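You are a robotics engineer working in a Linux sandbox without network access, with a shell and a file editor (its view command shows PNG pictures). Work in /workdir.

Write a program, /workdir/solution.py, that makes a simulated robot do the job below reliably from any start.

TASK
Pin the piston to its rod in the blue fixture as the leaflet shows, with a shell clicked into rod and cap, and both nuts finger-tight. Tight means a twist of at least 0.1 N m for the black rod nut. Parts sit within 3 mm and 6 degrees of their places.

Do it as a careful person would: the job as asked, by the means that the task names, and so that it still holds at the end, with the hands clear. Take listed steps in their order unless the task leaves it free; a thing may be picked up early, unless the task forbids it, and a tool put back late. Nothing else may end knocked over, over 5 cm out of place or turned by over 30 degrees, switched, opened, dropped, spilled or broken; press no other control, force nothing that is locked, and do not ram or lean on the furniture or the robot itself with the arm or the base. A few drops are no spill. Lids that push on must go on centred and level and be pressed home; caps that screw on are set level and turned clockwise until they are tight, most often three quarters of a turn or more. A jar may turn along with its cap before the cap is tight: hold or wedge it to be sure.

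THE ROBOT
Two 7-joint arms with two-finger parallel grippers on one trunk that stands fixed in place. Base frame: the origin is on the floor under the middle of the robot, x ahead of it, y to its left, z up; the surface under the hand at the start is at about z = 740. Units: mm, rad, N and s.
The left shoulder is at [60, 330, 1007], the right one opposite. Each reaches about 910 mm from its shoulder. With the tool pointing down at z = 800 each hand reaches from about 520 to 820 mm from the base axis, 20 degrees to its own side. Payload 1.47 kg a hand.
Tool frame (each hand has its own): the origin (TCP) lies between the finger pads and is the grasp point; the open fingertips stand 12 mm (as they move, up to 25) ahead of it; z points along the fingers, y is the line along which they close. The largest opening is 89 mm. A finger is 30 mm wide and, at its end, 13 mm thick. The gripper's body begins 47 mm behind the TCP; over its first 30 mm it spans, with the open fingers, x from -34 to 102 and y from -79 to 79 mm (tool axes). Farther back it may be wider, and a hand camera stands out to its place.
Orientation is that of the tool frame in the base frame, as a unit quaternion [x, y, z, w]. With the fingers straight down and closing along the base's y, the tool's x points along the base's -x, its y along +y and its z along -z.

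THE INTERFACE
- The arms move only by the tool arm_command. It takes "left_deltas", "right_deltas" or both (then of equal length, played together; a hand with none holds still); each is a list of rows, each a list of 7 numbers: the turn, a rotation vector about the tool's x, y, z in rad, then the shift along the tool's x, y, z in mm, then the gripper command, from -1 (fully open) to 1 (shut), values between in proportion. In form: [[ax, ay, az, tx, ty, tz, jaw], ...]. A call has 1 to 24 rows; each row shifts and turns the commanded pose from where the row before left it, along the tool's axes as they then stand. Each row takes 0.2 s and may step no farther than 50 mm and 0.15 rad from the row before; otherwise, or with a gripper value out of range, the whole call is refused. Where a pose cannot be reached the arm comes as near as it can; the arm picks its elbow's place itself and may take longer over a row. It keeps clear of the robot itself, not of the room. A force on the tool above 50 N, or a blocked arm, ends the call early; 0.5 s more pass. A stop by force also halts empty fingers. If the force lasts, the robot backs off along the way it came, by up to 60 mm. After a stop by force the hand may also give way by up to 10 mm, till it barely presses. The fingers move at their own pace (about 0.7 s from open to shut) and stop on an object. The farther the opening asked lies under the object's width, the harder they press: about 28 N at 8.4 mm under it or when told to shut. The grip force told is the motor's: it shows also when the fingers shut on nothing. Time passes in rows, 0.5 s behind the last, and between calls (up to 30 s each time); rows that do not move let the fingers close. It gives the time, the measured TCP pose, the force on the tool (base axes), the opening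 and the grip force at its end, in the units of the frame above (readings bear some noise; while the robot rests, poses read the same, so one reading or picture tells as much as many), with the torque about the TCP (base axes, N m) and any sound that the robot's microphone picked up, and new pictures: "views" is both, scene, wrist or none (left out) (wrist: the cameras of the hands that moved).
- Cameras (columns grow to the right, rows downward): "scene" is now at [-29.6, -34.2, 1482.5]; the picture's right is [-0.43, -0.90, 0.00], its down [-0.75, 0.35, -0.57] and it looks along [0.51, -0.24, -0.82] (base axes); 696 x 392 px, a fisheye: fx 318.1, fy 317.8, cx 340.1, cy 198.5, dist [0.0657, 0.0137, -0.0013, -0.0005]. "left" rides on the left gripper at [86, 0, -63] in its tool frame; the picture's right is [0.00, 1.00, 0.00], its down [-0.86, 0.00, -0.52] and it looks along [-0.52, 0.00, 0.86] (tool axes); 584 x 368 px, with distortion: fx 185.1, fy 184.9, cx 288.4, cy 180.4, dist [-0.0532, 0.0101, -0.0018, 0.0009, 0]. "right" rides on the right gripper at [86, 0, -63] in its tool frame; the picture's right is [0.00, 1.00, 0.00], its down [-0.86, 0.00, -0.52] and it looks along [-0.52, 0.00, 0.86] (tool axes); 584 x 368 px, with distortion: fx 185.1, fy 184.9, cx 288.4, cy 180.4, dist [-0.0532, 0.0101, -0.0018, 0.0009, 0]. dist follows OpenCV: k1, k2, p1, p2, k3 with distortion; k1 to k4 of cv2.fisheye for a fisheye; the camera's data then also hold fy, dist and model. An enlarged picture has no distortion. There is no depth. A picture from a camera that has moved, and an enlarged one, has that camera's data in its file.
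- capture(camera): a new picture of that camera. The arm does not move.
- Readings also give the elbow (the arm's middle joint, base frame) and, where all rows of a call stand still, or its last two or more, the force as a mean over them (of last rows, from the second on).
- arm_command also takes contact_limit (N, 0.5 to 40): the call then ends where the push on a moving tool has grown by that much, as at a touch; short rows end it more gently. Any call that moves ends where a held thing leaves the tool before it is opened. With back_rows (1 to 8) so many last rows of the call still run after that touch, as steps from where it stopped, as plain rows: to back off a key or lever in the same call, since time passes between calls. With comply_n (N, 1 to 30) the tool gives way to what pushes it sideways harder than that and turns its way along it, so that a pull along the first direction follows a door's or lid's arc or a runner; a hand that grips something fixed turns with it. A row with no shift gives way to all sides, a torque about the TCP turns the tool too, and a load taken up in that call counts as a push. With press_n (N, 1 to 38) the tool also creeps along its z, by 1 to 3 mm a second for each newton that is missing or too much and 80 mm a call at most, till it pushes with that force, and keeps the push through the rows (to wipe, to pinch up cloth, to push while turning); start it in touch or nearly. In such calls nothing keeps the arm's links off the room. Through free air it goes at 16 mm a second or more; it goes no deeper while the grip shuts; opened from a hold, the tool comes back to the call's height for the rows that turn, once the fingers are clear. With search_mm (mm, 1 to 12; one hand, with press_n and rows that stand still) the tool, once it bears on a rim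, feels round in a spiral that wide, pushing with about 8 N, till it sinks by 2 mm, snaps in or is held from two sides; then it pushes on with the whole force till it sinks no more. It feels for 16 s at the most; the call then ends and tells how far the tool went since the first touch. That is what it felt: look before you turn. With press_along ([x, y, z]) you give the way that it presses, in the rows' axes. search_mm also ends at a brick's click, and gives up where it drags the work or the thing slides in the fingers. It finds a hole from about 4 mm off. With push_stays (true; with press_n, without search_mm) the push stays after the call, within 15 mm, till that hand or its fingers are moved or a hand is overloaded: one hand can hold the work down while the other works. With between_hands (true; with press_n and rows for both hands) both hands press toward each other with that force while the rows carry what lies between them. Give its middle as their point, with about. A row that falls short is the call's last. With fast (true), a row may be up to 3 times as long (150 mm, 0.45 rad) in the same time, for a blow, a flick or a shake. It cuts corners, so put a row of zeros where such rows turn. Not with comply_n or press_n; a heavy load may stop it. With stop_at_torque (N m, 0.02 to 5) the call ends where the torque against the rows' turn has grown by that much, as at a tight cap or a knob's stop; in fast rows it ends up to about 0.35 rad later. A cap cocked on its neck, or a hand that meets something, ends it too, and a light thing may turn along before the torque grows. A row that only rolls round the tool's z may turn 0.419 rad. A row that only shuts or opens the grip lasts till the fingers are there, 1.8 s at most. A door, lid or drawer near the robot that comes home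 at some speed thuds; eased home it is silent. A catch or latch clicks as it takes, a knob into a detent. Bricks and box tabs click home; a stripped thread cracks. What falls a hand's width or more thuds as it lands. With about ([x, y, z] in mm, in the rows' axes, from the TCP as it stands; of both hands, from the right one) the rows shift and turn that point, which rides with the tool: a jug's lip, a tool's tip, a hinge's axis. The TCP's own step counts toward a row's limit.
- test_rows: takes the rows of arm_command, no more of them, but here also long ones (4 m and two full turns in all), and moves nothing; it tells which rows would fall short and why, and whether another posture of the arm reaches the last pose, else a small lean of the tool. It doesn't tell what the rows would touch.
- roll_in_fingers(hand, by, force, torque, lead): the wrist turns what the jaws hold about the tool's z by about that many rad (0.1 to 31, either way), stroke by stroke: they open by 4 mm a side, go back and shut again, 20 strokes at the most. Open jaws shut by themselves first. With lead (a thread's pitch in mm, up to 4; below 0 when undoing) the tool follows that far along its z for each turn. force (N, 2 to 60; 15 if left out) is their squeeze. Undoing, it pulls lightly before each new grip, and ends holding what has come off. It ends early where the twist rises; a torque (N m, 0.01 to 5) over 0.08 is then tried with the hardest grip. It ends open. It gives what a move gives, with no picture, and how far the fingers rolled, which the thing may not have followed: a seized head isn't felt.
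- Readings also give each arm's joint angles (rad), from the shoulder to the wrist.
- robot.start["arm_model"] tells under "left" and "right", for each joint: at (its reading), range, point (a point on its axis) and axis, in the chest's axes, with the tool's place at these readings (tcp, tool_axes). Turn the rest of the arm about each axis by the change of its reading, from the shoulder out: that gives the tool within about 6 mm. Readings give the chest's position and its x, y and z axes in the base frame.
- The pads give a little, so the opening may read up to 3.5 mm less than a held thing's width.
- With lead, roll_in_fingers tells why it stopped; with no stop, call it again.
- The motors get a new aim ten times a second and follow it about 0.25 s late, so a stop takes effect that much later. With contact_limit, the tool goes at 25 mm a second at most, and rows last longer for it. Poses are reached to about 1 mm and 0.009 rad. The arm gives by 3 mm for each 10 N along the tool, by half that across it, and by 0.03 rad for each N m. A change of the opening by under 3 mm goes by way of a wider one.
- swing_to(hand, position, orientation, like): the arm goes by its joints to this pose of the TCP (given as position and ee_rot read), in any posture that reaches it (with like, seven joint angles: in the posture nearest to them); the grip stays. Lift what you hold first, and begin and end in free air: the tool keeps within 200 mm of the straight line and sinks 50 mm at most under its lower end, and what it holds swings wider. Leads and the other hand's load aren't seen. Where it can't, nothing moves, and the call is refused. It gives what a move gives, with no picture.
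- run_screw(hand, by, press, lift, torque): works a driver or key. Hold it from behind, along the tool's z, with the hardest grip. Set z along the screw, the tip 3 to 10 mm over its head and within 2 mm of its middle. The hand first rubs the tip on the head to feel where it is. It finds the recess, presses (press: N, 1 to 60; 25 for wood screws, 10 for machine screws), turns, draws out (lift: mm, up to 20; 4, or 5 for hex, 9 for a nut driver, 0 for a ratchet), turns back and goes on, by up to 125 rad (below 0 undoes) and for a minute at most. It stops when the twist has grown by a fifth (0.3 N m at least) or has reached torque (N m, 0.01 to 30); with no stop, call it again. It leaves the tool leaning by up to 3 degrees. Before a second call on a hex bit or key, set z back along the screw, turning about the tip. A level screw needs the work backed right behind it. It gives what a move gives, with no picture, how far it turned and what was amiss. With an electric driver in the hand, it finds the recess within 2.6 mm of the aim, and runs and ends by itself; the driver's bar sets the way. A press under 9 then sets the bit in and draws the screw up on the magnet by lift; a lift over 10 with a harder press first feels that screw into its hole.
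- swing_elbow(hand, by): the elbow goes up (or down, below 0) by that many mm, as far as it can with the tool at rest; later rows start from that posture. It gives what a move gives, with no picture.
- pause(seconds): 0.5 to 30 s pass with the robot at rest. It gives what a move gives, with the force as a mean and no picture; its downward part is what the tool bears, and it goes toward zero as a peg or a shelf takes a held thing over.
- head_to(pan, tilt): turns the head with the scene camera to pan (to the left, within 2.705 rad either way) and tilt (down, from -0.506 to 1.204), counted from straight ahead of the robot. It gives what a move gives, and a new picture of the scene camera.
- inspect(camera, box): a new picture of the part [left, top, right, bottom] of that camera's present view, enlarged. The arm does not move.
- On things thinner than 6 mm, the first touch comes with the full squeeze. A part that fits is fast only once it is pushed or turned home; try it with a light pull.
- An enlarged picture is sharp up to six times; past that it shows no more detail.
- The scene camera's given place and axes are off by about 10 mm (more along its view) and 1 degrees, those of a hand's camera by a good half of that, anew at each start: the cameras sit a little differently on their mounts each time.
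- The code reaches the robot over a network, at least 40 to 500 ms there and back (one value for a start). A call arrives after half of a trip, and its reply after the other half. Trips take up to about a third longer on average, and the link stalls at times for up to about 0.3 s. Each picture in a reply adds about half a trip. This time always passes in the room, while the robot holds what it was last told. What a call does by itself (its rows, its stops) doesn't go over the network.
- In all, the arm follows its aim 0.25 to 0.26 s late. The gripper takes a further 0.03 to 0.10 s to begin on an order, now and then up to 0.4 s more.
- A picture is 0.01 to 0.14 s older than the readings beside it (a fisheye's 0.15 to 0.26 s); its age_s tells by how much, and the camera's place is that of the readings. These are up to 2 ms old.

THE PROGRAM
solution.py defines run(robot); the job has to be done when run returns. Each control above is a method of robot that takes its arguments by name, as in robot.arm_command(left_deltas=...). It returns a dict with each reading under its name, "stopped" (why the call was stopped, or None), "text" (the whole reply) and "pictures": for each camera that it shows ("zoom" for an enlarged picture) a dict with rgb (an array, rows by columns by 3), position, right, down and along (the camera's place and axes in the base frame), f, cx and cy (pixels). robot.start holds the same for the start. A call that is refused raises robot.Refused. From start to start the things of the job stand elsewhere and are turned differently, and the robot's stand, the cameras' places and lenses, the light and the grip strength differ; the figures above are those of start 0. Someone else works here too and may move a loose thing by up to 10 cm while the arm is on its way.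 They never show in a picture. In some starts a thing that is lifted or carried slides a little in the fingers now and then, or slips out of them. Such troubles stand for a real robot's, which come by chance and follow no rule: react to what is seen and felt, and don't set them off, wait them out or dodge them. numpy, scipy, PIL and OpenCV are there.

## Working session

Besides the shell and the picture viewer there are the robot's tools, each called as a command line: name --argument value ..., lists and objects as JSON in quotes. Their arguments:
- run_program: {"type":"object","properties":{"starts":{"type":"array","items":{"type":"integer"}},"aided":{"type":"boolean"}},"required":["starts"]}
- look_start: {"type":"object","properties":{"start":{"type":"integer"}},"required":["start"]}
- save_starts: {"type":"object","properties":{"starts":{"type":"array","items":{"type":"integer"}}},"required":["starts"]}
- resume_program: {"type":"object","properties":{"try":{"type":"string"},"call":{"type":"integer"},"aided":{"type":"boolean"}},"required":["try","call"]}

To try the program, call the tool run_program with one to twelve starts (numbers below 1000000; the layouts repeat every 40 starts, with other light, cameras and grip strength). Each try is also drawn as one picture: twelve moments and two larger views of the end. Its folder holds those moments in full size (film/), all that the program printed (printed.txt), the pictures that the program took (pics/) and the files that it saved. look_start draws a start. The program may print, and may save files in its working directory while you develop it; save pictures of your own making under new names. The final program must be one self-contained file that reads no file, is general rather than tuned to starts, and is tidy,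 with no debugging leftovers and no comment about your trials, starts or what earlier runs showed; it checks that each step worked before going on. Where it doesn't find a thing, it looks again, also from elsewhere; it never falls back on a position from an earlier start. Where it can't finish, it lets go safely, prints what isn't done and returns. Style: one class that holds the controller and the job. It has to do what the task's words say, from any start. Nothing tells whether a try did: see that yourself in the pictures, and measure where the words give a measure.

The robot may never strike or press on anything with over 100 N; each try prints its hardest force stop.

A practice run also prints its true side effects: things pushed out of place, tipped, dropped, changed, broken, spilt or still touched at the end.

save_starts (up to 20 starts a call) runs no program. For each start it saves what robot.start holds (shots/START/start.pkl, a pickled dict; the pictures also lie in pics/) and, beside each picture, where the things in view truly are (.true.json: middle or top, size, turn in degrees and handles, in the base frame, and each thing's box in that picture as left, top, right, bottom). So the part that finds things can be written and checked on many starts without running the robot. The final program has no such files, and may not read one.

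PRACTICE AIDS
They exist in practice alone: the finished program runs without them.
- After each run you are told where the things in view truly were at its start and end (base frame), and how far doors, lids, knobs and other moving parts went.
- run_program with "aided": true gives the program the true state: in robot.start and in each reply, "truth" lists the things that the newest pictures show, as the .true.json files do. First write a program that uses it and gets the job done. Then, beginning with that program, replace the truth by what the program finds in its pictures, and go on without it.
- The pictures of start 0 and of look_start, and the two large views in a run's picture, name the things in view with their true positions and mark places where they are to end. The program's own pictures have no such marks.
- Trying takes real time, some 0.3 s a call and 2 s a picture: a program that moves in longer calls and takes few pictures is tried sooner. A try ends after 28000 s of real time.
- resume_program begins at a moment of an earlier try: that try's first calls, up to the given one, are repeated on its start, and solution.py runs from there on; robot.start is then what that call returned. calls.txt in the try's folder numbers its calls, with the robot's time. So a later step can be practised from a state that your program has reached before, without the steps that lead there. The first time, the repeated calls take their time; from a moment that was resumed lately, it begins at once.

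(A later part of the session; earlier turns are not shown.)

```bash
cd /workdir && cat src/f_handling.py src/g_steps.py
```

```text
    # ------------------------------------------------------------ choosing grips

    @staticmethod
    def cramp(ways, gaps, fixed, least):
        """The cost of the hand's nearness to things along each way, at its opening; infinite where it would touch."""
        cost = np.full(len(ways), np.inf)
        table, others = (Record(pose=fixed.pose[some], half=fixed.half[some]) for some in (np.s_[:1], np.s_[1:]))
        for gap in np.unique(gaps):
            hand, left = hand_boxes(gap), np.flatnonzero(gaps == gap)
            left = left[clearance(ways[left], hand, table, far=2).min(1) > least]
            left = left[clearance(ways[left, 0], hand, others, far=2) > least]
            if len(left):
                room = clearance(densify(ways[left], 14), hand, others, far=10).min(1)
                cost[left] = np.where(room > least, 3 * (1 - room / 10) ** 2, np.inf)
        return cost

    def options(self, part, paths, grips, picking=False, ignoring=(), least=1.0):
        """For each path and each grip, the cheapest way of the tool, with its cost and its first joint angles.

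        A path leads the part from free air to where it rests; for picking it is run backward.
        """
        fixed = self.obstacles(without=[part, *ignoring])
        holds = part.kind.symmetry @ np.array([grip.pose for grip in grips])[:, None]
        ways = paths[:, None, None, ::-1] @ holds[:, :, None]
        shape, ways = ways.shape[:3], ways.reshape(-1, *paths.shape[1:])
        ways = np.concatenate([ways[:, :1] @ shift(z=-STANDOFF), ways], 1)
        cost, widths, openings = (np.broadcast_to(column[:, None], shape).flatten() for column in
                                  np.array([(grip.cost, grip.width, grip.opening) for grip in grips]).T)
        cost += self.cramp(ways[:, 1::-1], openings, fixed, least)
        good = np.isfinite(cost)
        cost[good] += self.cramp(ways[good, 1:], widths[good], fixed, least)
        good, joints = np.isfinite(cost), np.zeros((len(ways), 7))
        ways = ways if picking else ways[:, ::-1]
        if good.any():
            effort, joints[good] = best_postures(self.arm, ways[good], fixed, self.joints())
            cost[good] += effort
        best = cost.reshape(shape).argmin(2) + np.arange(0, len(ways), shape[2]).reshape(shape[:2])
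        return Record(cost=cost[best], ways=ways[best], joints=joints[best])

    def free_spots(self, part):
        """Places on the mat where the part can be laid down with room for the hand, the best first."""
        spots = apply(self.bench, [(x, y, 20) for x in range(-230, 41, 15) for y in range(-140, 181, 15)])
        fixed = self.obstacles(without=[part])
        room = point_distance(spots, Record(pose=fixed.pose[1:], half=fixed.half[1:])).min(1)
        merit = np.minimum(room, part.kind.size / 2 + 45) - 0.08 * norm(spots - (480, -270, TABLE), axis=1)
        for _ in range(4):
            spot = spots[merit.argmax()]
            merit[norm(spots - spot, axis=1) < 60] = -np.inf
            yield frame((*spot[:2], self.bench[Z, 3]))

    def layings(self, part, spot, rests):
        """Paths that lay the part down at the spot, clear of other things."""
        kind = part.kind
        poses = np.array([spot @ turn(Z, yaw) @ shift(*-apply(rest, kind.middle)[:2]) @ rest
                          for rest in rests for yaw in headings(kind, rest, 30)])
        poses = poses[clearance(shift(z=12) @ poses, kind.boxes, self.obstacles(without=[part])) > 10]
        return lowering(poses)

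    def plan(self, part, paths, grips, ignoring=()):
        """How to pick the part up, and where to lay it down first if that grip is not among those that serve a path."""
        every = part.kind.grips
        picks = self.options(part, lowering(part.pose[None]), every, True, ignoring)
        puts = self.options(part, paths, every, False, ignoring)
        direct = np.where([grips in (None, grip.name) for grip in every], puts.cost.min(0), np.inf)
        if np.isinf(picks.cost).all() or np.isinf(direct).all():
            return None
        total, laying = picks.cost[0] + direct, None
        for spot in self.free_spots(part) if total.min() > 14 else ():
            layings = self.layings(part, spot, part.kind.rests)
            if not len(layings):
                continue
            there, ahead = self.options(part, layings, every).cost, direct
            for _ in range(2):
                onward = there + (there + ahead).min(1, keepdims=True) + 3
                ahead = np.minimum(direct, onward.min(0))
            totals = picks.cost + onward
            if totals.min() < total.min():
                total, laying = totals.min(0), layings[totals.min(1).argmin()]
            if total.min() < 22:
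                break
        best = total.argmin()
        return Record(cost=total[best], grip=every[best], way=picks.ways[0, best], joints=picks.joints[0, best],
                      laying=laying, put=puts.ways[puts.cost[:, best].argmin(), best]) if np.isfinite(total[best]) else None

    def in_the_way(self, part, paths, grips):
        """The loose part that most hinders bringing this one along a path."""
        loose = [other for other in self.loose() if other is not part]
        plan = self.plan(part, paths, grips, loose)
        if not plan or not loose:
            raise RuntimeError(f'no grip was found for the {part.name}')
        poses = np.concatenate([densify(way[None], 15)[0] for way in (plan.way, plan.put)])
        hand = hand_boxes(plan.grip.opening)
        return min(loose, key=lambda other: clearance(poses, hand, gather([(other.kind.boxes, other.pose)])).min())

    # ------------------------------------------------------------ handling parts

    def aim(self, pose):
        """Where the tool must be for the held part to have this pose."""
        return pose @ inv(self.held.in_hand)

    def load(self):
        """Where the held part is."""
        return self.tool() @ self.held.in_hand

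    def locate(self, part, spread, within=8):
        """Brings the pose of a part that is not in the hand up to date."""
        seen = self.measure(part, spread)
        if seen.share < 0.5 or offset(seen.pose, part.pose)[0] > within:
            raise RuntimeError(f'the {part.name} is not where it should be')
        part.pose = seen.pose

    def grasp(self, part, grip):
        """Goes in from the standoff and shuts the fingers on the part."""
        aim = part.pose @ grip.pose
        self.way_out = [aim @ shift(z=-STANDOFF)]
        self.glide(aim @ shift(z=-35))
        if self.feel(aim @ shift(z=-3), 5, step=5) or self.feel(aim, 5):
            if offset(self.tool(), aim)[0] > 3:
                grip.cost += 3
                raise RuntimeError(f'the fingers met something on their way to the {part.name}')
            self.move(shift(z=1) @ self.aimed)
        self.set_gap(0)
        if not -4.5 < self.gap() - grip.width < 3:
            grip.cost += 3
            self.set_gap(grip.opening)
            raise RuntimeError(f'the fingers missed the {part.name}')
        error = untwist(inv(self.tool()) @ aim) * (1, 0, 1, 0, 1, 0)
        self.held, self.grip, part.in_hand, self.way_out = part, grip, twist(error) @ inv(grip.pose), []

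    def pick(self, part, plan):
        """Takes a close look at the part, grips it and lifts it."""
        part.pose = plan.way[1] @ inv(plan.grip.pose)
        self.set_gap(plan.grip.opening)
        self.travel(plan.way[0], plan.joints)
        self.locate(part, ON_TABLE)
        self.grasp(part, plan.grip)
        self.move(shift(z=LIFT) @ self.aimed, step=15)

    def check_load(self):
        """Measures how the part lies in the hand; gives how far (mm, degrees) that is from what was thought."""
        part = self.held
        seen = self.measure(part, (2, 0.3, 2, 0.4, 4, 0.4))
        if seen.share < 0.4:
            raise RuntimeError(f'the {part.name} does not show in the hand')
        before, part.in_hand = part.in_hand, seen.in_hand
        return offset(before, part.in_hand)

    def carry(self, paths):
        """Carries the held part to the start of the easiest of the paths, and gives that path."""
        part = self.held
        for _ in range(3):
            grip = Record(**{**vars(self.grip), 'pose': inv(part.in_hand), 'cost': 0.0})
            puts = self.options(part, paths, [grip], least=-1)
            best = puts.cost.argmin()
            if np.isinf(puts.cost[best]):
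                break
            part.in_hand = inv(puts.ways[best, 0, 0]) @ paths[best, 0]
            self.travel(puts.ways[best, 0, 0], puts.joints[best, 0])
            if max(self.check_load()) < 3:
                self.way_out = [self.aim(pose) for pose in paths[best, -2::-1]]
                return paths[best]
        raise RuntimeError(f'the {part.name} lies badly in the hand')

    def release(self):
        self.held.pose, self.held = self.load(), None
        self.way_out = [self.aimed @ shift(z=-STANDOFF)]
        self.set_gap(self.grip.opening)

    def back_off(self):
        way, self.way_out = self.way_out, []
        if way:
            self.move(*way, step=15)

    def set_down(self, paths):
        part, place = self.held, self.carry(paths)[-1]
        if self.feel(self.aim(shift(z=6) @ place), 5, step=5):
            raise RuntimeError(f'something lies where the {part.name} was to be laid')
        self.feel(self.aim(shift(z=-4) @ place), 2, step=1)
        self.release()
        part.pose = place
        self.back_off()

    def bring(self, part, paths, grips=None, nested=False):
        """Gets the part into the hand with a grip that serves one of the paths, regripping on the table as needed."""
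        for _ in range(6):
            if part.pose is None:
                raise RuntimeError(f'the {part.name} is not to be seen')
            plan = self.plan(part, paths, grips)
            if plan:
                self.pick(part, plan)
                if plan.laying is None:
                    return
                self.set_down(plan.laying[None])
            elif nested:
                break
            else:
                self.clear_away(self.in_the_way(part, paths, grips))
            self.survey()
        raise RuntimeError(f'the {part.name} cannot be gripped as it must be')

    def clear_away(self, part):
        """Lays the part, right side up, where there is room."""
        paths = self.layings(part, next(self.free_spots(part)), part.kind.rests[:1])
        self.bring(part, paths, nested=True)
        self.set_down(paths)

    def recover(self):
        """Frees the hand after a step has gone wrong; what it still holds is laid down."""
        part, self.held = self.held, None
        if part:
            self.set_gap(0)
            if self.gap() > self.grip.width - 4.5:
                self.held = part
            else:
                part.pose, self.surveyed = None, False
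        self.back_off()
        if self.held:
            self.check_load()
            self.set_down(np.concatenate([self.layings(part, spot, part.kind.rests) for spot in self.free_spots(part)]))

    # ------------------------------------------------------------ the leaflet's steps

    def part(self, name, seated=False):
        for part in self.parts:
            if part.name == name and part.seated == seated and part.pose is not None:
                return part
        raise RuntimeError(f'the {name} is not to be seen')

    def fetch(self, part, path, grips=None):
        """Brings a part to the start of its path."""
        paths = np.array([path])
        self.bring(part, paths, grips)
        self.carry(paths)

    def insert(self, pose, direction, force, enough):
        """Slides the held part to within enough of a pose, feeling round for the hole where it bears on a rim."""
        self.feel(self.aim(pose), force / 2)
        for search in (2.5, 4, None):
            self.note('inserting')
            if (pose - self.load())[:3, 3] @ direction < enough:
                return
            if search:
                self.press(direction, force, 0.6, search_mm=search)
        raise RuntimeError(f'the {self.held.name} does not go in')

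    def seat_piston(self):
        piston, seat = self.part('piston'), self.bench @ PISTON_SEAT
        self.fetch(piston, [seat @ shift(-75, 0, 42), seat @ shift(-62, 0, 2), seat @ shift(-1, 0, 1.5)])
        way_out = self.way_out
        self.move(self.aim(seat @ shift(-62, 0, 2)), step=15)
        self.glide(self.aim(seat @ shift(-35, 0, 1.8)))
        for _ in range(3):
            self.feel(self.aim(seat @ shift(-5, 0, 1.8)), 12, step=4)
            self.feel(shift(z=-5) @ self.aimed, 3, step=1)
            self.feel(shift(x=12) @ self.aimed, 8, step=1)
            self.note('piston at stop')
            if offset(self.load(), seat)[0] > 4:
                break
            self.release()
            self.back_off()
            self.locate(piston, (2, 2, 0.5, 0.3, 0.3, 3))
            distance, angle = offset(piston.pose, seat)
            if distance < 1.5 and angle < 2:
                piston.seated = True
                return
            self.grasp(piston, self.grip)
            self.way_out = way_out
            self.feel(self.aim(seat @ shift(-10, 0, 1.8)), 12, step=2)
        raise RuntimeError('the piston does not come to its stop')

    def seat_rod(self):
        rod, seat = self.part('rod'), self.bench @ ROD_SEAT
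        self.fetch(rod, [seat @ shift(-50, 0, 52), seat @ shift(0, 0, 45), seat])
        self.move(self.aim(seat @ shift(0, 0, 45)), step=15)
        x, y, _ = apply(inv(seat), self.part('piston', True).pose[:3, 3])
        for aside in (0, 1.3, -1.3, 2.6, -2.6):
            lean = turn(Y, -np.degrees((x + aside) / ROD_LENGTH))
            self.glide(self.aim(seat @ shift(0, y / 2, 32) @ lean))
            if not self.feel(self.aim(seat @ shift(0, y / 2, 14) @ lean), 4):
                break
            self.note('rod on boss')
        self.feel(self.aim(seat @ shift(0, y / 2, -4) @ lean), 6)
        self.note('rod down')
        if offset(self.load(), seat)[0] > 6:
            raise RuntimeError('the rod does not go down between the bosses')
        self.release()
        self.back_off()
        rod.pose = seat
        self.locate(rod, (1, 1.5, 1.5, 0.7, 0.7, 1), within=3)
        rod.seated = True

    def seat_pin(self):
        pin, seat = self.part('pin'), self.part('piston', True).pose @ inv(PISTON_SEAT) @ PIN_SEAT
        seat = frame(seat[:3, 3], self.bench[:3, :3])
        self.fetch(pin, [seat @ shift(-87, 0, 20), seat @ shift(-72), seat @ shift(-25)], 'end')
        self.glide(self.aim(seat @ shift(-64)))
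        self.insert(seat @ shift(-24), seat[:3, X], 14, enough=5)
        self.release()
        self.back_off()
        self.locate(pin, (3, 1, 1, 1, 1, 1))
        pin.seated = True

    def push_pin(self):
        pin, pushes = self.part('pin', True), pin_pushes()
        seat = self.part('piston', True).pose @ inv(PISTON_SEAT) @ PIN_SEAT
        self.set_gap(0)
        ways = self.options(pin, np.array([[pin.pose @ shift(-12), seat @ shift(-6.5)]]), pushes)
        best = ways.cost.argmin()
        if np.isinf(ways.cost[0, best]):
            raise RuntimeError('the fingertips cannot get at the pin')
        start, end, _ = ways.ways[0, best]
        self.travel(start, ways.joints[0, best])
        self.way_out = [start, start @ shift(z=-STANDOFF)]
        self.glide(start)
        self.feel(shift(x=13) @ end, 15)
        pushed = self.tool() @ inv(pushes[best].pose)
        self.note('pin pushed', pushed)
        self.back_off()
        if apply(inv(seat), pushed[:3, 3])[X] < -4.5:
            raise RuntimeError('the pin does not go home')
        pin.pose = seat

    def click_shell(self, host, spread):
        """Sets a shell into the hollow of the rod or the cap and presses it home with the shut fingertips."""
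        shell = self.part('shell')
        self.fetch(shell, [host.pose @ shift(z=70), host.pose @ shift(z=6.5)], 'edges')
        self.locate(host, spread)
        self.glide(self.aim(host.pose @ shift(z=12)))
        self.snapped = False
        self.feel(self.aim(host.pose), 3, step=1)
        self.note('shell down', inv(host.pose) @ self.bench @ self.load())
        if offset(self.load(), host.pose)[0] > 7:
            raise RuntimeError(f'the shell does not go into the {host.name}')
        above = self.aim(host.pose @ shift(z=26))
        self.release()
        self.move(above, step=10)
        self.set_gap(0)
        self.feel(above @ shift(z=24), 4)
        self.note('shell touched', self.bench @ inv(host.pose) @ self.tool() @ shift(z=fingertip(0)))
        self.press((0, 0, -1), 25, 3)
        self.note('shell pressed', self.bench @ inv(host.pose) @ self.tool() @ shift(z=fingertip(0)))
        self.back_off()
        shell.pose = host.pose
        self.locate(shell, (1, 1, 1, 5, 1, 1), within=3)
        self.note(f'shell seen, snapped {self.snapped}', self.bench @ inv(host.pose) @ shell.pose)
        if not self.snapped:
            raise RuntimeError(f'the shell has not clicked into the {host.name}')
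        shell.seated = True
        return shell

    def line_rod(self):
        self.click_shell(self.part('rod', True), (0.7, 0.7, 0.5, 0.3, 0.3, 0.5))

    def line_cap(self):
        cap = self.part('cap')
        self.parts.remove(self.click_shell(cap, ON_TABLE))
        cap.kind = cap_kind(lined=True)

    def seat_cap(self):
        cap, rod = self.part('cap'), self.part('rod', True)
        self.fetch(cap, [shift(z=60) @ rod.pose @ OVERTURNED, rod.pose @ OVERTURNED])
        self.locate(rod, (0.7, 0.7, 0.5, 0.3, 0.3, 0.5))
        seat = rod.pose @ OVERTURNED
        self.glide(self.aim(shift(z=STUD_LENGTH + 4) @ seat))
        self.insert(shift(z=-4) @ seat, -rod.pose[:3, Z], 12, enough=6)
        self.release()
        self.back_off()
        cap.pose = seat
        self.locate(cap, (1, 1, 1, 1, 1, 1), within=3)
        cap.seated = True

    def screw_nut(self, side):
        nut, rod = self.part('nut'), self.part('rod', True)
        tip = rod.pose @ shift(0, side * STUD_SPREAD, STUD_LENGTH)
        self.fetch(nut, [tip @ shift(z=25), tip @ shift(z=CAP_HEIGHT - STUD_LENGTH)], 'flats')
        self.glide(self.aim(tip @ shift(z=3)))
        self.feel(self.aim(tip @ shift(z=-8)), 3, step=1)
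        self.note('nut down', self.bench @ inv(tip) @ self.load())
        self.held = None
        for _ in range(5):
            self.act('roll_in_fingers', hand='right', by=25, lead=1.25, torque=0.2)
            self.note('rolled', self.bench @ inv(tip) @ self.tool() @ nut.in_hand)
            if 'twist' in self.reply['text']:
                break
        self.held = nut
        self.release()
        self.back_off()
        nut.seated = True
        self.measure(nut, (1, 1, 3, 1, 1, 20))

    # ------------------------------------------------------------ the whole job

    def attempt(self, step):
        """Tries a step until it works, freeing the hand and looking round again after each mishap."""
        for _ in range(4):
            try:
                self.recover()
                self.survey()
                step()
                return True
            except (RuntimeError, self.robot.Refused) as trouble:
                print(f'Trouble: {trouble}.')
        return False
```

```bash
cd /workdir && cat dev/harness.py dev/t_all.py dev/build.py dev/tr.sh dev/off.py dev/o_all.py dev/lib.py dev/fake.py; ls dev runs shots | head -150
```

```text
# ================================================================ DEV HARNESS
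import pickle, time, base64, zlib, traceback
np.set_printoptions(precision=2, suppress=True, linewidth=200)
import builtins
TRACE = open('trace.txt', 'w')
def print(*a, **k):
    builtins.print(*a, file=TRACE, flush=True)
def tell(*a):
    print(*a); builtins.print(*a)
def d6(T):
    w = untwist(T); return np.r_[w[:3], np.degrees(w[3:])]
TRUE_NAMES = {'piston':'piston','connecting rod':'rod','piston pin':'pin','rod cap':'cap','bearing shell':'shell','black rod nut':'nut'}
def desc(T):
    z=T[:3,2]; x=T[:3,0]; return f"t{np.degrees(np.arccos(np.clip(-z[2],-1,1))):.0f}a{np.degrees(np.arctan2(z[1],z[0])) if z[2]>-.999 else np.degrees(np.arctan2(x[1],x[0])):.0f}{'U' if x[2]>-.01 else 'D'}"
class Dev(PistonJob):
    ncall = 0
    log = []
    quiet = False
    def call(self, control, **a):
        t0 = time.process_time()
        try:
            r = super().call(control, **a)
        except self.robot.Refused as e:
            print('   REFUSED', control, e, {k: np.array(v).round(3).tolist() for k, v in a.items() if k in ('position', 'orientation', 'like')}, 'from', self.joints(), self.reading()[:3, 3]); raise
        self.ncall += 1
        if self.ncall == 1: print(list(r))
        if 'truth' in r: self.truth = r['truth']
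        if control in ('inspect', 'capture'):
            pic = r['pictures']['zoom' if control == 'inspect' else a['camera']]
            self.log.append(dict(n=self.ncall, pic={k: v for k, v in pic.items() if k != 'rgb'}, gap=self.gap(), tag=getattr(self, 'tag', ''), truth=r.get('truth'),
                                 correction=self.correction, bench=self.bench, reading=self.reading(), q=self.joints(),
                                 parts=[(p.name, p.pose, p.in_hand if p is self.held else None, p.seated) for p in self.parts]))
            print(f'  [{self.ncall}] {control} {getattr(self, "tag", "")}')
        else:
            rows = a.get('right_deltas') or a.get('left_deltas') or []
            o = {k: v for k, v in a.items() if 'deltas' not in k and k not in ('hand', 'position', 'orientation', 'like')}
            T = self.tool() if self.bench is None else inv(self.bench) @ self.tool()
            extra = ''
            if control == 'swing_to': extra = f"dq {abs(self.joints() - a.get('like', 0)).max():.2f} q {self.joints()}"
            txt = r.get('text', '')
            notes = [l for l in txt.split('\n') if l and not l.startswith(('time', 'left_', 'right_', 'chest', 'head', 'right joints allow', 'left joints allow'))]
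            print(f"  [{self.ncall}] t{r['time']:.0f} {control[:5]} n{len(rows)} {o or ''} at {T[:3, 3]} F{np.array(r['right_force'])} M{np.array(r['right_torque'])} gap {r['right_finger_gap']} {extra} {' | '.join(notes).replace('the force on the tool changed by as much as was asked', 'TOUCH').replace('(right hand)', '')[:500]}")
        return r
    def glide(self, target):
        super().glide(target); print('   glide err', d6(inv(frame(target[:3, 3])) @ self.tool() @ inv(target) @ frame(target[:3, 3])))
    def note(self, what, pose=None):
        pose = self.load() if pose is None else pose
        print('>>', what, d6(inv(self.bench) @ pose))
    def measure(self, part, spread):
        self.tag = ('hand ' if part is self.held else 'see ') + part.name
        pose = self.load() if part is self.held else part.pose
        r = super().measure(part, spread)
        ref = self.tool() if part is self.held else frame(pose[:3, 3], self.bench[:3, :3])
        self.log[-1]['fit'] = r.pose; self.log[-1]['part'] = [i for i, p in enumerate(self.parts) if p is part][0]
        print(f'>> {self.tag} share {r.share:.2f} n{r.count} change', d6(inv(ref) @ r.pose @ inv(pose) @ ref), 'at', d6(inv(self.bench) @ r.pose), self.true(part.name))
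        return r
    def true(self, name):
        return [(apply(inv(self.bench), t['centre']).round(1).tolist(), t['yaw'], t['tilt']) for t in getattr(self, 'truth', None) or [] if TRUE_NAMES.get(t['name']) == name]
    def survey(self):
        self.tag = 'over'; super().survey()
        print('>> survey', ' '.join(p.name + ' MISSING' if p.pose is None else f"{p.name}{apply(inv(self.bench) @ p.pose, p.kind.middle).round()}{'' if p.pose[2, 2] > .9 or p.name == 'rod' else '(TURNED)'}" for p in self.parts if not p.seated))
    def plan(self, part, *a, **k):
        t0 = time.process_time(); r = super().plan(part, *a, **k)
        print('>> plan', part.name, r and f"cost {r.cost:.1f} {r.grip.name} {desc(r.way[1])} -> {'LAY' + str(d6(inv(self.bench) @ r.laying[-1])) if r.laying is not None else desc(r.put[-2])}", f'{time.process_time() - t0:.1f}s')
        return r
    def sight_fixture(self):
        self.tag = 'fix'; return super().sight_fixture()
    def sight_fingers(self):
        self.tag = 'fingers'; v, r = super().sight_fingers(); print('share', r.share, r.count, d6(inv(v.tool) @ r.pose)); return v, r
    def snapshot(self, label):
        state = dict(correction=self.correction, bias=self.biases, bench=self.bench, jaw=self.jaw, ncall=self.ncall, arm=vars(self.arm),
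                     lens={k: v for k, v in self.lens.items() if k != 'rgb'}, parts=[(p.name, p.pose, p.seated, p.kind.colour) for p in self.parts])
        pickle.dump(state, open(f'state_{label}.pkl', 'wb')); print('== snapshot', label, 'call', self.ncall)
    def dump(self):
        pickle.dump(self.log, open('log.pkl', 'wb'))
def restore(robot, path):
    st = pickle.load(open('/workdir/runs/' + path + '.pkl', 'rb'))
    s0 = pickle.load(open('/workdir/shots/0/start.pkl', 'rb'))
    now = dict(robot.start)
    class R:
        Refused = robot.Refused
        start = {**s0, **{k: v for k, v in now.items() if k != 'pictures'}}
        def __getattr__(self, k): return getattr(robot, k)
    j = Dev(R()); j.arm = Record(**st['arm']); j.lens = dict(st['lens'], rgb=s0['pictures']['right']['rgb'])
    j.correction, j.biases, j.bench, j.jaw, j.ncall = st['correction'], st['bias'], st['bench'], st['jaw'], st['ncall']
    kinds = {p.name: p.kind for p in j.parts}
    j.parts = [Record(**{**vars(j.parts[0]), 'number': i, 'name': n, 'pose': T, 'seated': s, 'kind': cap_kind(True) if c == 'both' else kinds[n]}) for i, (n, T, s, c) in enumerate(st['parts'])]
    j.aimed = j.tool(); j.surveyed = True
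    return j
def run(robot):
    j = Dev(robot); t0 = time.time(); label = 'start'
    try:
        j.find_bench(); j.park_left_arm(); j.calibrate(); print('correction', d6(j.correction), 'bench', d6(j.bench))
        for label, step in [('piston', j.seat_piston), ('rod', j.seat_rod), ('pin', j.seat_pin), ('push', j.push_pin), ('shell1', j.line_rod), ('shell2', j.line_cap), ('cap', j.seat_cap),
                            ('nut1', lambda: j.screw_nut(1)), ('nut2', lambda: j.screw_nut(-1))]:
            j.snapshot(label)
            if not j.attempt(step): tell('gave up', label); break
        else: tell('done')
    except Exception as e:
        print(traceback.format_exc()); tell(label, repr(e))
    j.dump(); print('wall', time.time() - t0, 'cpu', time.process_time())
import sys,glob
src=''.join(open(f).read() for f in sorted(glob.glob('/workdir/src/[a-y]_*.py')))
if len(sys.argv)>1:
    src+=open('/workdir/dev/harness.py').read()+open(sys.argv[1]).read()
else:
    src+=open('/workdir/src/z_run.py').read()
open('/workdir/solution.py','w').write(src)
compile(src,'solution.py','exec'); print(src.count('\n'),'lines')
#!/bin/bash
# usage: tr.sh RUN [from-pattern] : short trace
sed 's/  */ /g; s/; the commanded pose[^|]*//; s/\[ /[/g; s/ \]/]/g; s/.press_along.: \[[^]]*\]//' runs/$1/trace.txt | sed -n "/${2:-.}/,\$p" | awk '/>>|TOUCH|press|heard|Trouble|stopped|roll|==|Error/' | cut -c1-${W:-190}
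exec(open('/workdir/dev/fake.py').read())
import traceback
def desc(T):
    z=T[:3,2]; x=T[:3,0]; return f"t{np.degrees(np.arccos(np.clip(-z[2],-1,1))):.0f}a{np.degrees(np.arctan2(z[1],z[0])) if z[2]>-.999 else np.degrees(np.arctan2(x[1],x[0])):.0f}{'U' if x[2]>-.01 else 'D'}"
class Off(PistonJob):
    line=''
    def note(s,*a): pass
    def survey(s):
        s.face(apply(s.bench,(-190,30,0)),[(0, tilt, distance) for distance in (450, 410, 370) for tilt in (15, 5)]); s.set_gap(89); s.surveyed=True
    def measure(s,part,spread):
        return Record(in_hand=part.in_hand,pose=s.load() if part is s.held else part.pose,share=.9,count=500)
    def pick(s,part,plan):
        s.robot.want=plan.grip.width; s.line+=f' {plan.cost:.0f}{plan.grip.name[:2]}:{desc(plan.way[1])}'+('>L' if plan.laying is not None else '>'+desc(plan.put[-2])); super().pick(part,plan)
    def set_gap(s,gap):
        s.robot.width=getattr(s.robot,'want',None) if gap==0 else None
        s.robot.want=None if gap==0 else getattr(s.robot,'want',None)
        super().set_gap(gap)
    def feel(s,target,limit,step=1.5):
        if limit==8 and s.held and s.held.name=='piston': target=s.aim(s.bench@PISTON_SEAT)
        s.go([target],20); s.snapped=True; return False
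    def detour(s,a,b,m):
        t=time.time(); r=super().detour(a,b,m); s.line+=f' {"D" if s.held else "d"}{len(r) if r else 0}'+('' if m==14 else f'({m})'); return r
def job(s):
    j=Off(Fake(s)); j.bench=bench0(s); TP=true_parts(truth0(s))
    for p in list(j.parts):
        k=[i for i,(n,T) in enumerate(TP) if n==p.name]
        if k: p.pose=TP.pop(k[0])[1]
        else: j.parts=[q for q in j.parts if q is not p]
    return j
def whole(s):
    j=job(s); t0=time.time()
    for label, step in [('piston', j.seat_piston), ('rod', j.seat_rod), ('pin', j.seat_pin), ('push', j.push_pin), ('shell1', j.line_rod), ('shell2', j.line_cap), ('cap', j.seat_cap),
                            ('nut1', lambda: j.screw_nut(1)), ('nut2', lambda: j.screw_nut(-1))]:
        j.line+=' |'+label
        try: j.survey(); step()
        except Exception as e:
            j.line+=' FAIL '+repr(e)+traceback.format_exc()[-400:]*(not isinstance(e,RuntimeError)); break
    print(s,j.line,f'{time.time()-t0:.0f}s n{j.robot.n}',flush=True); return j
exec(open('/workdir/dev/off.py').read())
for s in map(int,sys.argv[1:]): whole(s)
import sys,glob,pickle,json,time
open('/tmp/src_all.py','w').write(''.join(open(f).read() for f in sorted(glob.glob('/workdir/src/[a-z]_*.py')))); exec(compile(open('/tmp/src_all.py').read(),'/tmp/src_all.py','exec'))
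np.set_printoptions(precision=2,suppress=True,linewidth=190)
def truth0(s):
    T={}
    for c in ['left','right','scene']:
        for t in json.load(open(f'/workdir/shots/{s%40}/pics/000_{c}.true.json'))['things']: T[(t['name'],tuple(t['centre']))]=t
    return list(T.values())
def bench0(s):
    p=[t for t in truth0(s) if t['name']=='piston pin'][0]['centre']; return shift(p[0]+140,p[1]+100.5,740)
def start0(s): return pickle.load(open(f'/workdir/shots/{s}/start.pkl','rb'))
def draw(v,items,scale=1,step=1.0,gain=1,im=None,screens=()):
    if im is None: im=cv2.resize(np.clip(v.rgb*float(gain),0,255).astype(np.uint8),None,fx=scale,fy=scale,interpolation=cv2.INTER_CUBIC)
    for k,(sh,T) in enumerate(items):
        P,u,n=expected_edges(v,sh,T,step,list(screens)+[o for j,o in enumerate(items) if j!=k])
        for x in np.round((u+.5)*scale-.5).astype(int): im[x[1],x[0]]=(0,255,0)
    return im
def save(ims,out,cols,scale=1):
    h=max(m.shape[0] for m in ims);w=max(m.shape[1] for m in ims)
    W=np.zeros((h*((len(ims)+cols-1)//cols),w*cols,3),np.uint8)
    for i,m in enumerate(ims): W[i//cols*h:i//cols*h+m.shape[0],i%cols*w:i%cols*w+m.shape[1]]=m
    if scale!=1: W=cv2.resize(W,None,fx=scale,fy=scale,interpolation=cv2.INTER_AREA)
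    cv2.imwrite(out,W[...,::-1])
def deg6(T): w=untwist(T); return np.r_[w[:3],np.degrees(w[3:])]
def load_run(d):
    """views of a run, in order, with .log entry"""
    L=pickle.load(open(d+'/log.pkl','rb')); files=sorted(f for f in glob.glob(d+'/pics/*.png') if not f.split('/')[-1].startswith('000'))
    assert len(files)==len(L),(len(files),len(L))
    out=[]
    for f,l in zip(files,L):
        v=make_view(dict(l['pic'],rgb=cv2.imread(f)[...,::-1].copy()),l['correction'],l['gap']); v.log=l; v.tag=l['tag']; v.file=f; out.append(v)
    return out
KINDS=None
def kinds():
    global KINDS
    if KINDS is None: KINDS=dict(piston=piston_kind(), rod=rod_kind(), pin=pin_kind(), cap=cap_kind(), shell=shell_kind(), nut=nut_kind())
    return KINDS
NAMES={'piston':'piston','connecting rod':'rod','piston pin':'pin','rod cap':'cap','bearing shell':'shell','black rod nut':'nut'}
def true_parts(things):
    out=[]
    for t in things:
        if t['name'] not in NAMES: continue
        n=NAMES[t['name']]; k=kinds()[n]; c=np.array(t['centre'])
        if n=='pin': T=frame(c)
        elif n=='rod':
            T=turn(Z,t['yaw']+90)@k.rests[0]; T=shift(*(c-apply(T,k.middle))[:2],740)@T
        else: T=shift(c[0],c[1],740)@turn(Z,t['yaw']+90)@k.rests[0]
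        out.append((n,T))
    return out
exec(open('/workdir/dev/lib.py').read())
class Fake:
    class Refused(Exception): pass
    def __init__(s,n):
        s.start=start0(n); s.arm=make_arm(s.start); s.q=np.array(s.start['right_joint angles']); s.r=dict(s.start); s.t=0; s.gap=89.; s.width=None; s.n=0; s.trace=[]
    def rep(s,**k):
        T=forward(s.arm,s.q[None])[0][0]; s.n+=1; s.t+=.8
        s.r.update({'right_position':T[:3,3].tolist(),'right_ee_rot':Rotation.from_matrix(T[:3,:3]).as_quat().tolist(),'right_joint angles':s.q.tolist(),'right_finger_gap':s.gap,'time':s.t,'stopped':None,'text':''}); return dict(s.r,**k)
    def arm_command(s,right_deltas=None,left_deltas=None,**k):
        if left_deltas: s.r['left_position']=[380,380,1100]; return s.rep()
        T=forward(s.arm,s.q[None])[0][0]
        for r in right_deltas:
            assert norm(r[:3])<=.15 and norm(r[3:6])<=50
            T=T@twist(np.r_[r[3:6],r[:3]]); q,m=pursue(s.arm,s.q[None],T[None],4); s.q=np.clip(q[0],s.arm.limits[:,0],s.arm.limits[:,1]); s.t+=.2
            s.gap=max(44.5*(1-r[6]),s.width or 0); s.trace.append(s.q)
        return s.rep()
    def swing_to(s,hand,position,orientation,like):
        T=frame(position,Rotation.from_quat(orientation).as_matrix()); q,m=pursue(s.arm,np.array([like]),T[None],10); assert m[0]<1
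        s.t+=1+abs(q[0]-s.q).max(); s.trace+=list(np.linspace(s.q,q[0],10)); s.q=q[0]; return s.rep()
    def roll_in_fingers(s,**k): return s.rep(text='twist')
dev:
armview.py
b1.py
b2.py
base.py
build.py
bundle.py
dimfit.py
e1.py
e2.py
e3.py
e4.py
f1.py
f2.py
f3.py
f4.py
f5.py
f6.py
f7.py
fake.py
fix.pkl
fix2.pkl
geo.py
harness.py
he17.pkl
k1.py
k2.py
kin.py
lib.py
models.py
mont.py
o_all.py
off.py
p_all.py
parts.pkl
plib.py
room.txt
t_all.py
t_collect.py
t_creep.py
t_prec.py
t_ref.py
tr.sh
tri.py
v4.py
why.py

runs:
003_start1
004_start0
005_start0
006_start0
007_start17
008_start0
008_start11
008_start20
008_start30
009_start10
009_start12
009_start14
009_start18
009_start22
009_start25
009_start32
009_start35
009_start37
009_start38
010_start17
010_start20
010_start3
011_start17
012_start17
012_start20
012_start3
013_start17
014_start17
015_start0
015_start17
015_start20
015_start3
016_start0
016_start20
016_start3
017_start3
018_start17
019_start0
019_start17
019_start20
019_start3

shots:
0
1
10
11
12
13
14
15
16
17
18
19
2
20
21
22
23
24
25
26
27
28
29
3
30
31
32
33
34
35
36
37
38
39
4
5
6
7
8
9
```

```bash
cd /workdir && ls runs/019_start20 runs/019_start20/film; cat shots/20/pics/000_right.true.json | head -c 2500; W=230 bash dev/tr.sh 019_start20 | grep -v survey | head -120
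```

```text
runs/019_start20:
calls.txt
film
film.png
log.pkl
pics
printed.txt
solution.py
state_cap.pkl
state_nut1.pkl
state_pin.pkl
state_piston.pkl
state_push.pkl
state_rod.pkl
state_shell1.pkl
state_shell2.pkl
trace.txt

runs/019_start20/film:
00_0s.png
01_23s.png
02_55s.png
03_99s.png
04_126s.png
05_160s.png
06_189s.png
07_242s.png
08_302s.png
09_373s.png
10_438s.png
11_527s.png
{"time_s": 0.0, "things": [{"name": "piston", "centre": [507.0, -236.0, 765.0], "size": [72.0, 72.0, 50.0], "yaw": -75.0, "tilt": 0, "foot_top_z": [740.0, 790.0], "box": [311, 156, 343, 187]}, {"name": "connecting rod", "centre": [677.0, -77.0, 750.0], "size": [80.0, 20.0, 177.0], "yaw": -107.0, "tilt": 90, "foot_top_z": [740.0, 760.0], "box": [349, 193, 391, 239]}, {"name": "piston pin", "centre": [510.0, -372.0, 767.0], "size": [18.0, 18.0, 56.0], "yaw": -90.0, "tilt": 90, "foot_top_z": [758.0, 776.0], "box": [270, 164, 278, 186]}, {"name": "rod cap", "centre": [455.0, -103.0, 754.0], "size": [80.0, 20.0, 29.0], "yaw": -109.0, "tilt": 0, "foot_top_z": [740.0, 769.0], "box": [364, 142, 400, 162]}, {"name": "bearing shell", "centre": [391.0, -45.0, 750.0], "size": [43.0, 17.0, 21.0], "yaw": -72.0, "tilt": 0, "foot_top_z": [740.0, 761.0], "box": [403, 119, 424, 133]}, {"name": "bearing shell", "centre": [416.0, -193.0, 750.0], "size": [43.0, 17.0, 21.0], "yaw": -58.0, "tilt": 0, "foot_top_z": [740.0, 761.0], "box": [338, 128, 358, 145]}, {"name": "black rod nut", "centre": [665.0, 20.0, 745.0], "size": [17.0, 17.0, 11.0], "yaw": -175.0, "tilt": 0, "foot_top_z": [740.0, 751.0], "box": [399, 210, 406, 216]}, {"name": "black rod nut", "centre": [715.0, -197.0, 745.0], "size": [17.0, 17.0, 11.0], "yaw": 82.0, "tilt": 0, "foot_top_z": [740.0, 751.0], "box": [329, 223, 334, 229]}, {"name": "air line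 plug", "centre": [480.0, 28.0, 746.0], "size": [13.0, 15.0, 38.0], "yaw": 90.0, "tilt": 90, "foot_top_z": [740.0, 753.0], "box": [419, 156, 435, 162]}, {"name": "air line plug", "centre": [440.0, 28.0, 746.0], "size": [13.0, 15.0, 38.0], "yaw": 90.0, "tilt": 90, "foot_top_z": [740.0, 753.0], "box": [425, 141, 441, 148]}, {"name": "air line plug", "centre": [520.0, 28.0, 746.0], "size": [13.0, 15.0, 38.0], "yaw": 90.0, "tilt": 90, "foot_top_z": [740.0, 753.0], "box": [414, 170, 429, 175]}, {"name": "air line plug", "centre": [400.0, 28.0, 746.0], "size": [13.0, 15.0, 38.0], "yaw": 90.0, "tilt": 90, "foot_top_z": [740.0, 753.0], "box": [430, 125, 447, 132]}, {"name": "air line plug", "centre": [560.0, 28.0, 746.0], "size": [13.0, 15.0, 38.0], "yaw": 90.0, "tilt": 90, "foot_top_z": [740.0, 753.0], "box": [409, 183, 423, 187]}]}['stopped', 'text', 'time', 'left_position', 'left_ee_rot', 'left_force', 'left_torque', 'left_finger_gap', 'left_gripper_force', 'left_joint angles', 'left_elbow', 'right_position', 'right_ee_rot', 'right_force', 'right_torque', 
== snapshot piston call 19
Trouble: the piston is not to be seen.
>> plan piston cost 4.6 skirts t50a15D -> t50a0D 0.9s
>> see piston share 0.87 n765 change [0.29 0.35 -0.59 0.05 -0.08 -0.13] at [-142.9 35.68 -0.78 0.06 -0.14 -165.09] [([-143.9, 35.3, 25.2], -75.0, 0)]
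>> hand piston share 0.90 n504 change [-0.11 -0.05 0.06 -0.05 -0.65 0.07] at [-75.4 0.83 44.95 0.28 -0.73 0.12] [([-76.9, 0.3, 71.2], -90.0, 0)]
 [69] t119 arm_c n6 {'contact_limit': 3} at [-11.86 0.5 43.03] F[1.3 0.1 -2.1] M[0.02 0.05 -0.02] gap 71.8 stopped in row 5 : TOUCH
 [70] t122 arm_c n13 {'contact_limit': 8} at [-4.86 0.59 42.93] F[-2.1 -0.6 -1.1] M[0.01 0.04 -0.01] gap 71.8 stopped in row 13 : TOUCH
>> piston at stop [1.31 0.53 3.14 -0.08 0.34 0.19]
>> see piston share 0.89 n749 change [-0.21 -0.37 -0.15 0. -0.25 -0.39] at [1.11 0.17 2.99 -0.08 0.1 -0.2] [([-0.9, 0.2, 29.2], -90.0, 0)]
== snapshot rod call 73
>> plan rod cost 6.3 ends t0a163U -> t90a0D 0.4s
>> see rod share 0.94 n443 change [0.47 -0.09 -0.43 0.07 0.01 0.01] at [72.12 180.7 8.81 13.38 89.37 -13.43] [([26.2, 194.2, 10.2], -107.0, 90)]
>> hand rod share 0.87 n314 change [-0.56 -0.06 0.94 0.01 -0.4 -0.16] at [-48.75 -0.14 204.72 -0.12 -0.37 -0.08] [([-50.9, -0.8, 158.2], -90.0, 0)]
 [104] t168 arm_c n13 {'contact_limit': 6} at [-12.76 0.06 144.43] F[-0.9 0.3 -2.7] M[-0.11 0.07 0.] gap 80.0 stopped in row 13 : TOUCH
>> rod down [0.86 0.02 153.33 -0.05 -0.5 -0.04]
>> see rod share 0.91 n308 change [0.66 -0.29 -0.89 0.11 0.36 1.22] at [0.66 -0.29 152.11 0.11 0.36 1.22] [([-0.9, 0.2, 107.2], -89.0, 0)]
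== snapshot pin call 107
>> plan pin cost 5.3 end t20a-180D -> t20a0D 0.5s
>> see pin share 0.99 n313 change [1.8 -0.62 -0.43 0. -0.03 0.01] at [-138.53 -100.17 26.91 0.58 0.07 179.98] [([-141.1, -100.7, 27.2], -90.0, 90)]
>> hand pin share 0.99 n283 change [-0.36 -0.05 1.21 -0.04 0.12 1.42] at [-83.72 -0.62 50.57 0.56 -0. -1.38] [([-84.0, -0.7, 51.2], 88.0, 90)]
>> inserting [-21.16 -0.04 30.73 0.02 0.17 0.13]
>> see pin share 0.97 n212 change [-0.7 0.44 0.37 0.02 -0.49 0.4] at [-21.86 0.4 31.09 0.05 -0.33 0.53] [([-21.9, 0.2, 32.2], 90.0, 90)]
== snapshot push call 143
 [156] t242 arm_c n5 {'contact_limit': 15} at [-54.22 0.74 34.33] F[-4.1 0. 2.8] M[-0.03 -0.02 0.02] gap 0.0 stopped in row 5 : TOUCH
>> pin pushed [0.4 0.56 28.75 0.22 0.18 -0.21]
== snapshot shell1 call 157
>> plan shell cost 10.0 t15a-162D -> LAY[-170. -5. 21.7 0. 0. 29.94] 1.0s
>> see shell share 0.99 n365 change [0.25 0.76 -0.78 0.06 -0.11 0.66] at [-258.58 227.16 20.55 -0.24 0.03 17.75] [([-259.7, 226.5, 10.2], -72.0, 0), ([-234.9, 78.4, 10.2], -58.0, 0)]
>> hand shell share 0.97 n339 change [0.03 -0.41 0.74 0.01 0.78 -0.04] at [-169.37 -3.93 61.78 0.35 -0.71 29.93] [([-171.0, -3.6, 52.2], -60.0, 0), ([-234.9, 78.4, 10.2], -58.0, 0)]
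 [179] t273 arm_c n10 {'contact_limit': 2} at [-165.83 -2.05 34.94] F[0.4 -0.3 0.2] M[0.02 0. 0.03] gap 43.5 stopped in row 9 : TOUCH
>> plan shell cost 1.4 edges t0a-60U -> t0a91U 0.2s
>> see shell share 1.00 n276 change [0.03 -0.44 -0.68 -0.21 -0.11 0.4] at [-169.76 -5.15 20.97 -0.01 -0.34 -149.84] [([-171.0, -4.6, 10.2], -60.0, 0), ([-234.9, 78.4, 10.2], -58.0, 0)]
>> hand shell share 1.00 n173 change [-0.1 0.22 0.07 0.19 0.14 0.13] at [3.83 3.22 222.4 -0.31 0.08 1.12] [([3.1, 3.2, 212.2], -89.0, 0), ([-234.9, 78.4, 10.2], -58.0, 0)]
>> see rod share 0.80 n218 change [-0.27 0.38 0.61 -0.18 -0.02 -0.91] at [0.39 0.09 152.72 -0.07 0.34 0.31] [([-0.9, 0.2, 107.2], -90.0, 0)]
 [205] t302 arm_c n13 {'contact_limit': 3} at [1.85 0.13 162.34] F[-0.3 0.4 0.7] M[0.02 -0.02 0.02] gap 16.9 stopped in row 9 : TOUCH
>> shell down [-4.46 -4.4 9.1 -0.18 -0.04 -0.]
 [209] t309 arm_c n16 {'contact_limit': 4} at [0.95 0.04 165.54] F[0.1 0.7 0.3] M[0. -0.01 0.03] gap 0.0 heard: snap | stopped in row 16 : TOUCH
>> shell touched [0.51 -0.03 -11.25 -127.17 127.23 0.03]
 [210] t312 arm_c n15 {'press_n': 25, } at [2.05 0.23 164.54] F[-9.7 -0.8 24.9] M[-0.01 0.25 -0.02] gap 0.0 
>> shell pressed [1.89 0.16 -12.24 -126.93 126.82 -0.69]
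>> see shell share 0.99 n206 change [-0.17 -0.36 0.75 -0.3 -0.23 -0.16] at [0.22 -0.27 153.46 -0.36 0.11 0.15] [([-0.9, 0.2, 143.2], -90.0, 0), ([-234.9, 78.4, 10.2], -58.0, 0)]
>> shell seen, snapped True [-0.17 -0.36 0.75 -0.3 -0.22 -0.16]
== snapshot shell2 call 213
>> plan shell cost 9.7 t15a-148D -> LAY[-170. -5. 21.7 0. 0. 29.94] 1.0s
>> see shell share 1.00 n365 change [0.15 0.02 -0.62 0.08 -0.09 0.57] at [-233.78 78.14 20.6 -0.08 0.1 32.34] [([-0.9, 0.2, 143.2], -90.0, 0), ([-234.9, 78.4, 10.2], -58.0, 0)]
>> hand shell share 0.98 n312 change [-0.27 -0.41 0.14 -0.09 0.95 0.04] at [-169.72 -4.42 59.33 0.05 -1.1 29.65] [([-0.9, 0.2, 143.2], -90.0, 0), ([-171.0, -4.6, 50.2], -60.0, 1)]
 [234] t342 arm_c n13 {'contact_limit': 2} at [-166.14 -2.23 32.96] F[0.2 0.1 -0.4] M[0.03 0. -0.03] gap 43.2 stopped in row 12 : TOUCH
>> plan shell cost 1.4 edges t0a-60U -> t1a71U 0.2s
>> see shell share 1.00 n275 change [0.18 -0.65 -0.75 -0.23 -0.13 0.4] at [-170.82 -5.73 20.92 -0.28 0.03 30.28] [([-0.9, 0.2, 143.2], -90.0, 0), ([-172.0, -5.6, 10.2], -60.0, 0)]
>> hand shell share 1.00 n194 change [0.52 0.32 0.38 0.48 -1.35 -0.23] at [-193.94 170.09 96.52 1.43 2.44 161.2] [([-0.9, 0.2, 143.2], -90.0, 0), ([-195.8, 169.4, 87.2], 71.0, 2)]
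>> see cap share 0.95 n275 change [0.75 -0. -0.2 -0.01 -0.13 -0.12] at [-194.64 168.94 27.07 0.45 0.33 161.04] [([-195.8, 168.4, 14.2], -109.0, 0)]
 [261] t371 arm_c n11 {'contact_limit': 3} at [-194.78 170.49 39.8] F[-0.8 0. 0.1] M[0.02 0.01 -0.04] gap 17.2 stopped in row 6 : TOUCH
>> shell down [-1350.34 320.06 10.41 -0.13 0.1 0.12]
Trouble: the shell does not go into the cap.
>> hand shell share 1.00 n205 change [0.15 -0.02 0.1 0.31 0.02 -0.2] at [-193.55 168.17 97.55 1.3 0.41 161.37] [([-0.9, 0.2, 143.2], -90.0, 0), ([-194.8, 167.4, 88.2], 71.0, 1)]
>> hand shell share 1.00 n192 change [-0.21 -0.06 0.26 0.14 -0.04 -0.] at [-170.74 -5.06 61.6 0.45 -0.07 119.81] [([-0.9, 0.2, 143.2], -90.0, 0), ([-172.0, -4.6, 52.2], 30.0, 1)]
 [269] t382 arm_c n9 {'contact_limit': 2} at [-170.26 -3.63 25.38] F[-0.2 -0.2 0.4] M[0.04 -0.01 -0.02] gap 17.2 stopped in row 9 : TOUCH
>> plan shell cost 1.3 edges t0a30U -> t0a71U 0.2s
>> see shell share 1.00 n276 change [0.06 0.52 -0.64 0.1 -0.23 -0.08] at [-169.64 -3.14 21.02 0.32 -0.09 -60.09] [([-0.9, 0.2, 143.2], -90.0, 0), ([-171.0, -3.6, 10.2], 30.0, 0)]
>> hand shell share 1.00 n200 change [-0.39 -0.2 0.43 0.14 0.67 0.16] at [-195.11 169.92 96.89 0.44 -0.97 160.83] [([-0.9, 0.2, 143.2], -90.0, 0), ([-196.8, 169.4, 87.2], 71.0, 1)]
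>> see cap share 0.94 n284 change [0.09 -0.32 0.01 -0.03 -0.08 -0.04] at [-195.14 168.77 26.91 0.39 0.34 161.06] [([-195.8, 168.4, 14.2], -109.0, 0)]
 [295] t409 arm_c n11 {'contact_limit': 3} at [-196.86 170.59 38.47] F[0.1 -0.2 -0.6] M[0.01 0.01 -0.05] gap 17.2 stopped in row 7 : TOUCH
>> shell down [-1349.11 321.49 9.07 0.06 0.18 0.21]
 [299] t415 arm_c n17 {'contact_limit': 4} at [-194.26 169.69 41.87] F[0. -0.4 1.] M[-0.03 -0.02 0.02] gap 0.1 stopped in row 14 : TOUCH
>> shell touched [-0.37 -0.84 -9.11 -126.8 126.94 0.39]
 [300] t419 arm_c n15 {'press_n': 25, } at [-191.67 169.29 39.87] F[-7.8 -8.4 25.1] M[0.09 0.12 0.05] gap 0.1 heard: snap
>> shell pressed [-3.07 -1.54 -11.1 -127.19 127.33 0.07]
>> see shell share 1.00 n227 change [0.8 1.06 0.9 -0.57 -0.06 1.07] at [-194.35 169.83 27.81 0.17 1.13 162.12] [([-0.9, 0.2, 143.2], -90.0, 0), ([-195.8, 170.4, 18.2], 72.0, 0)]
>> shell seen, snapped True [-0.41 -1.26 0.9 0.52 0.25 1.06]
== snapshot cap call 303
>> plan cap cost 10.5 t60a-18U -> LAY[-177.75 22.53 10. -46.68 80.95 46.68] 3.5s
>> see cap share 0.93 n586 change [0.74 -0.5 0.25 -0.03 -0.09 -0.25] at [-194.32 170.05 27.03 0.35 0.34 161.95] [([-195.8, 170.4, 14.2], -108.0, 0)]
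>> hand cap share 0.98 n555 change [0.53 -0.14 0.19 -0.02 0.4 0.1] at [-176.76 22.03 47.14 -46.61 80.65 46.05] [([-184.9, 9.4, 48.2], -31.0, 90)]
 [328] t459 arm_c n13 {'contact_limit': 2} at [-178.6 20.28 21.98] F[-0.3 -0.1 -2.6] M[0.02 -0.01 -0.03] gap 79.9 stopped in row 13 : TOUCH
>> plan cap cost 4.9 t0a60U -> t90a0D 0.6s
>> see cap share 0.85 n565 change [0.06 -0.08 -0.77 0.02 -0.01 0.04] at [-176.42 23.75 9.04 -90.96 -52.4 -90.85] [([-184.9, 11.4, 10.2], -30.0, 90)]
>> hand cap share 0.93 n566 change [0.2 -0.01 0.22 -0.18 0.29 -0.17] at [0.5 0.59 212.25 0.71 -179.28 0.47] [([-0.9, 0.2, 228.2], 90.0, 179)]
>> see rod share 0.90 n159 change [0.12 -0.29 -0.23 0.13 -0.12 -0.23] at [0.51 -0.2 152.48 0.06 0.22 0.08] [([-0.9, 0.2, 107.2], -90.0, 0)]
 [358] t500 arm_c n9 {'contact_limit': 6.0} at [-11.42 0.3 171.38] F[0. -0.5 -1.] M[-0.11 -0.02 0.] gap 80.3 stopped in row 9 : TOUCH
>> inserting [0.5 0.32 153.51 0.18 179.93 -0.05]
>> see cap share 0.96 n367 change [0.99 0.59 1.15 -0.03 -0.22 -0.44] at [1.5 0.4 153.63 -0.56 -180. -0.06] [([-0.9, 0.2, 168.2], 90.0, 180)]
== snapshot nut1 call 361
>> plan nut None 0.5s
>> plan nut None 0.5s
Trouble: no grip was found for the nut.
>> plan nut None 0.5s
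>> plan nut None 0.5s
Trouble: no grip was found for the nut.
>> plan nut None 0.8s
>> plan nut None 0.7s
Trouble: no grip was found for the nut.
>> plan nut None 0.7s
>> plan nut None 0.6s
Trouble: no grip was found for the nut.
```

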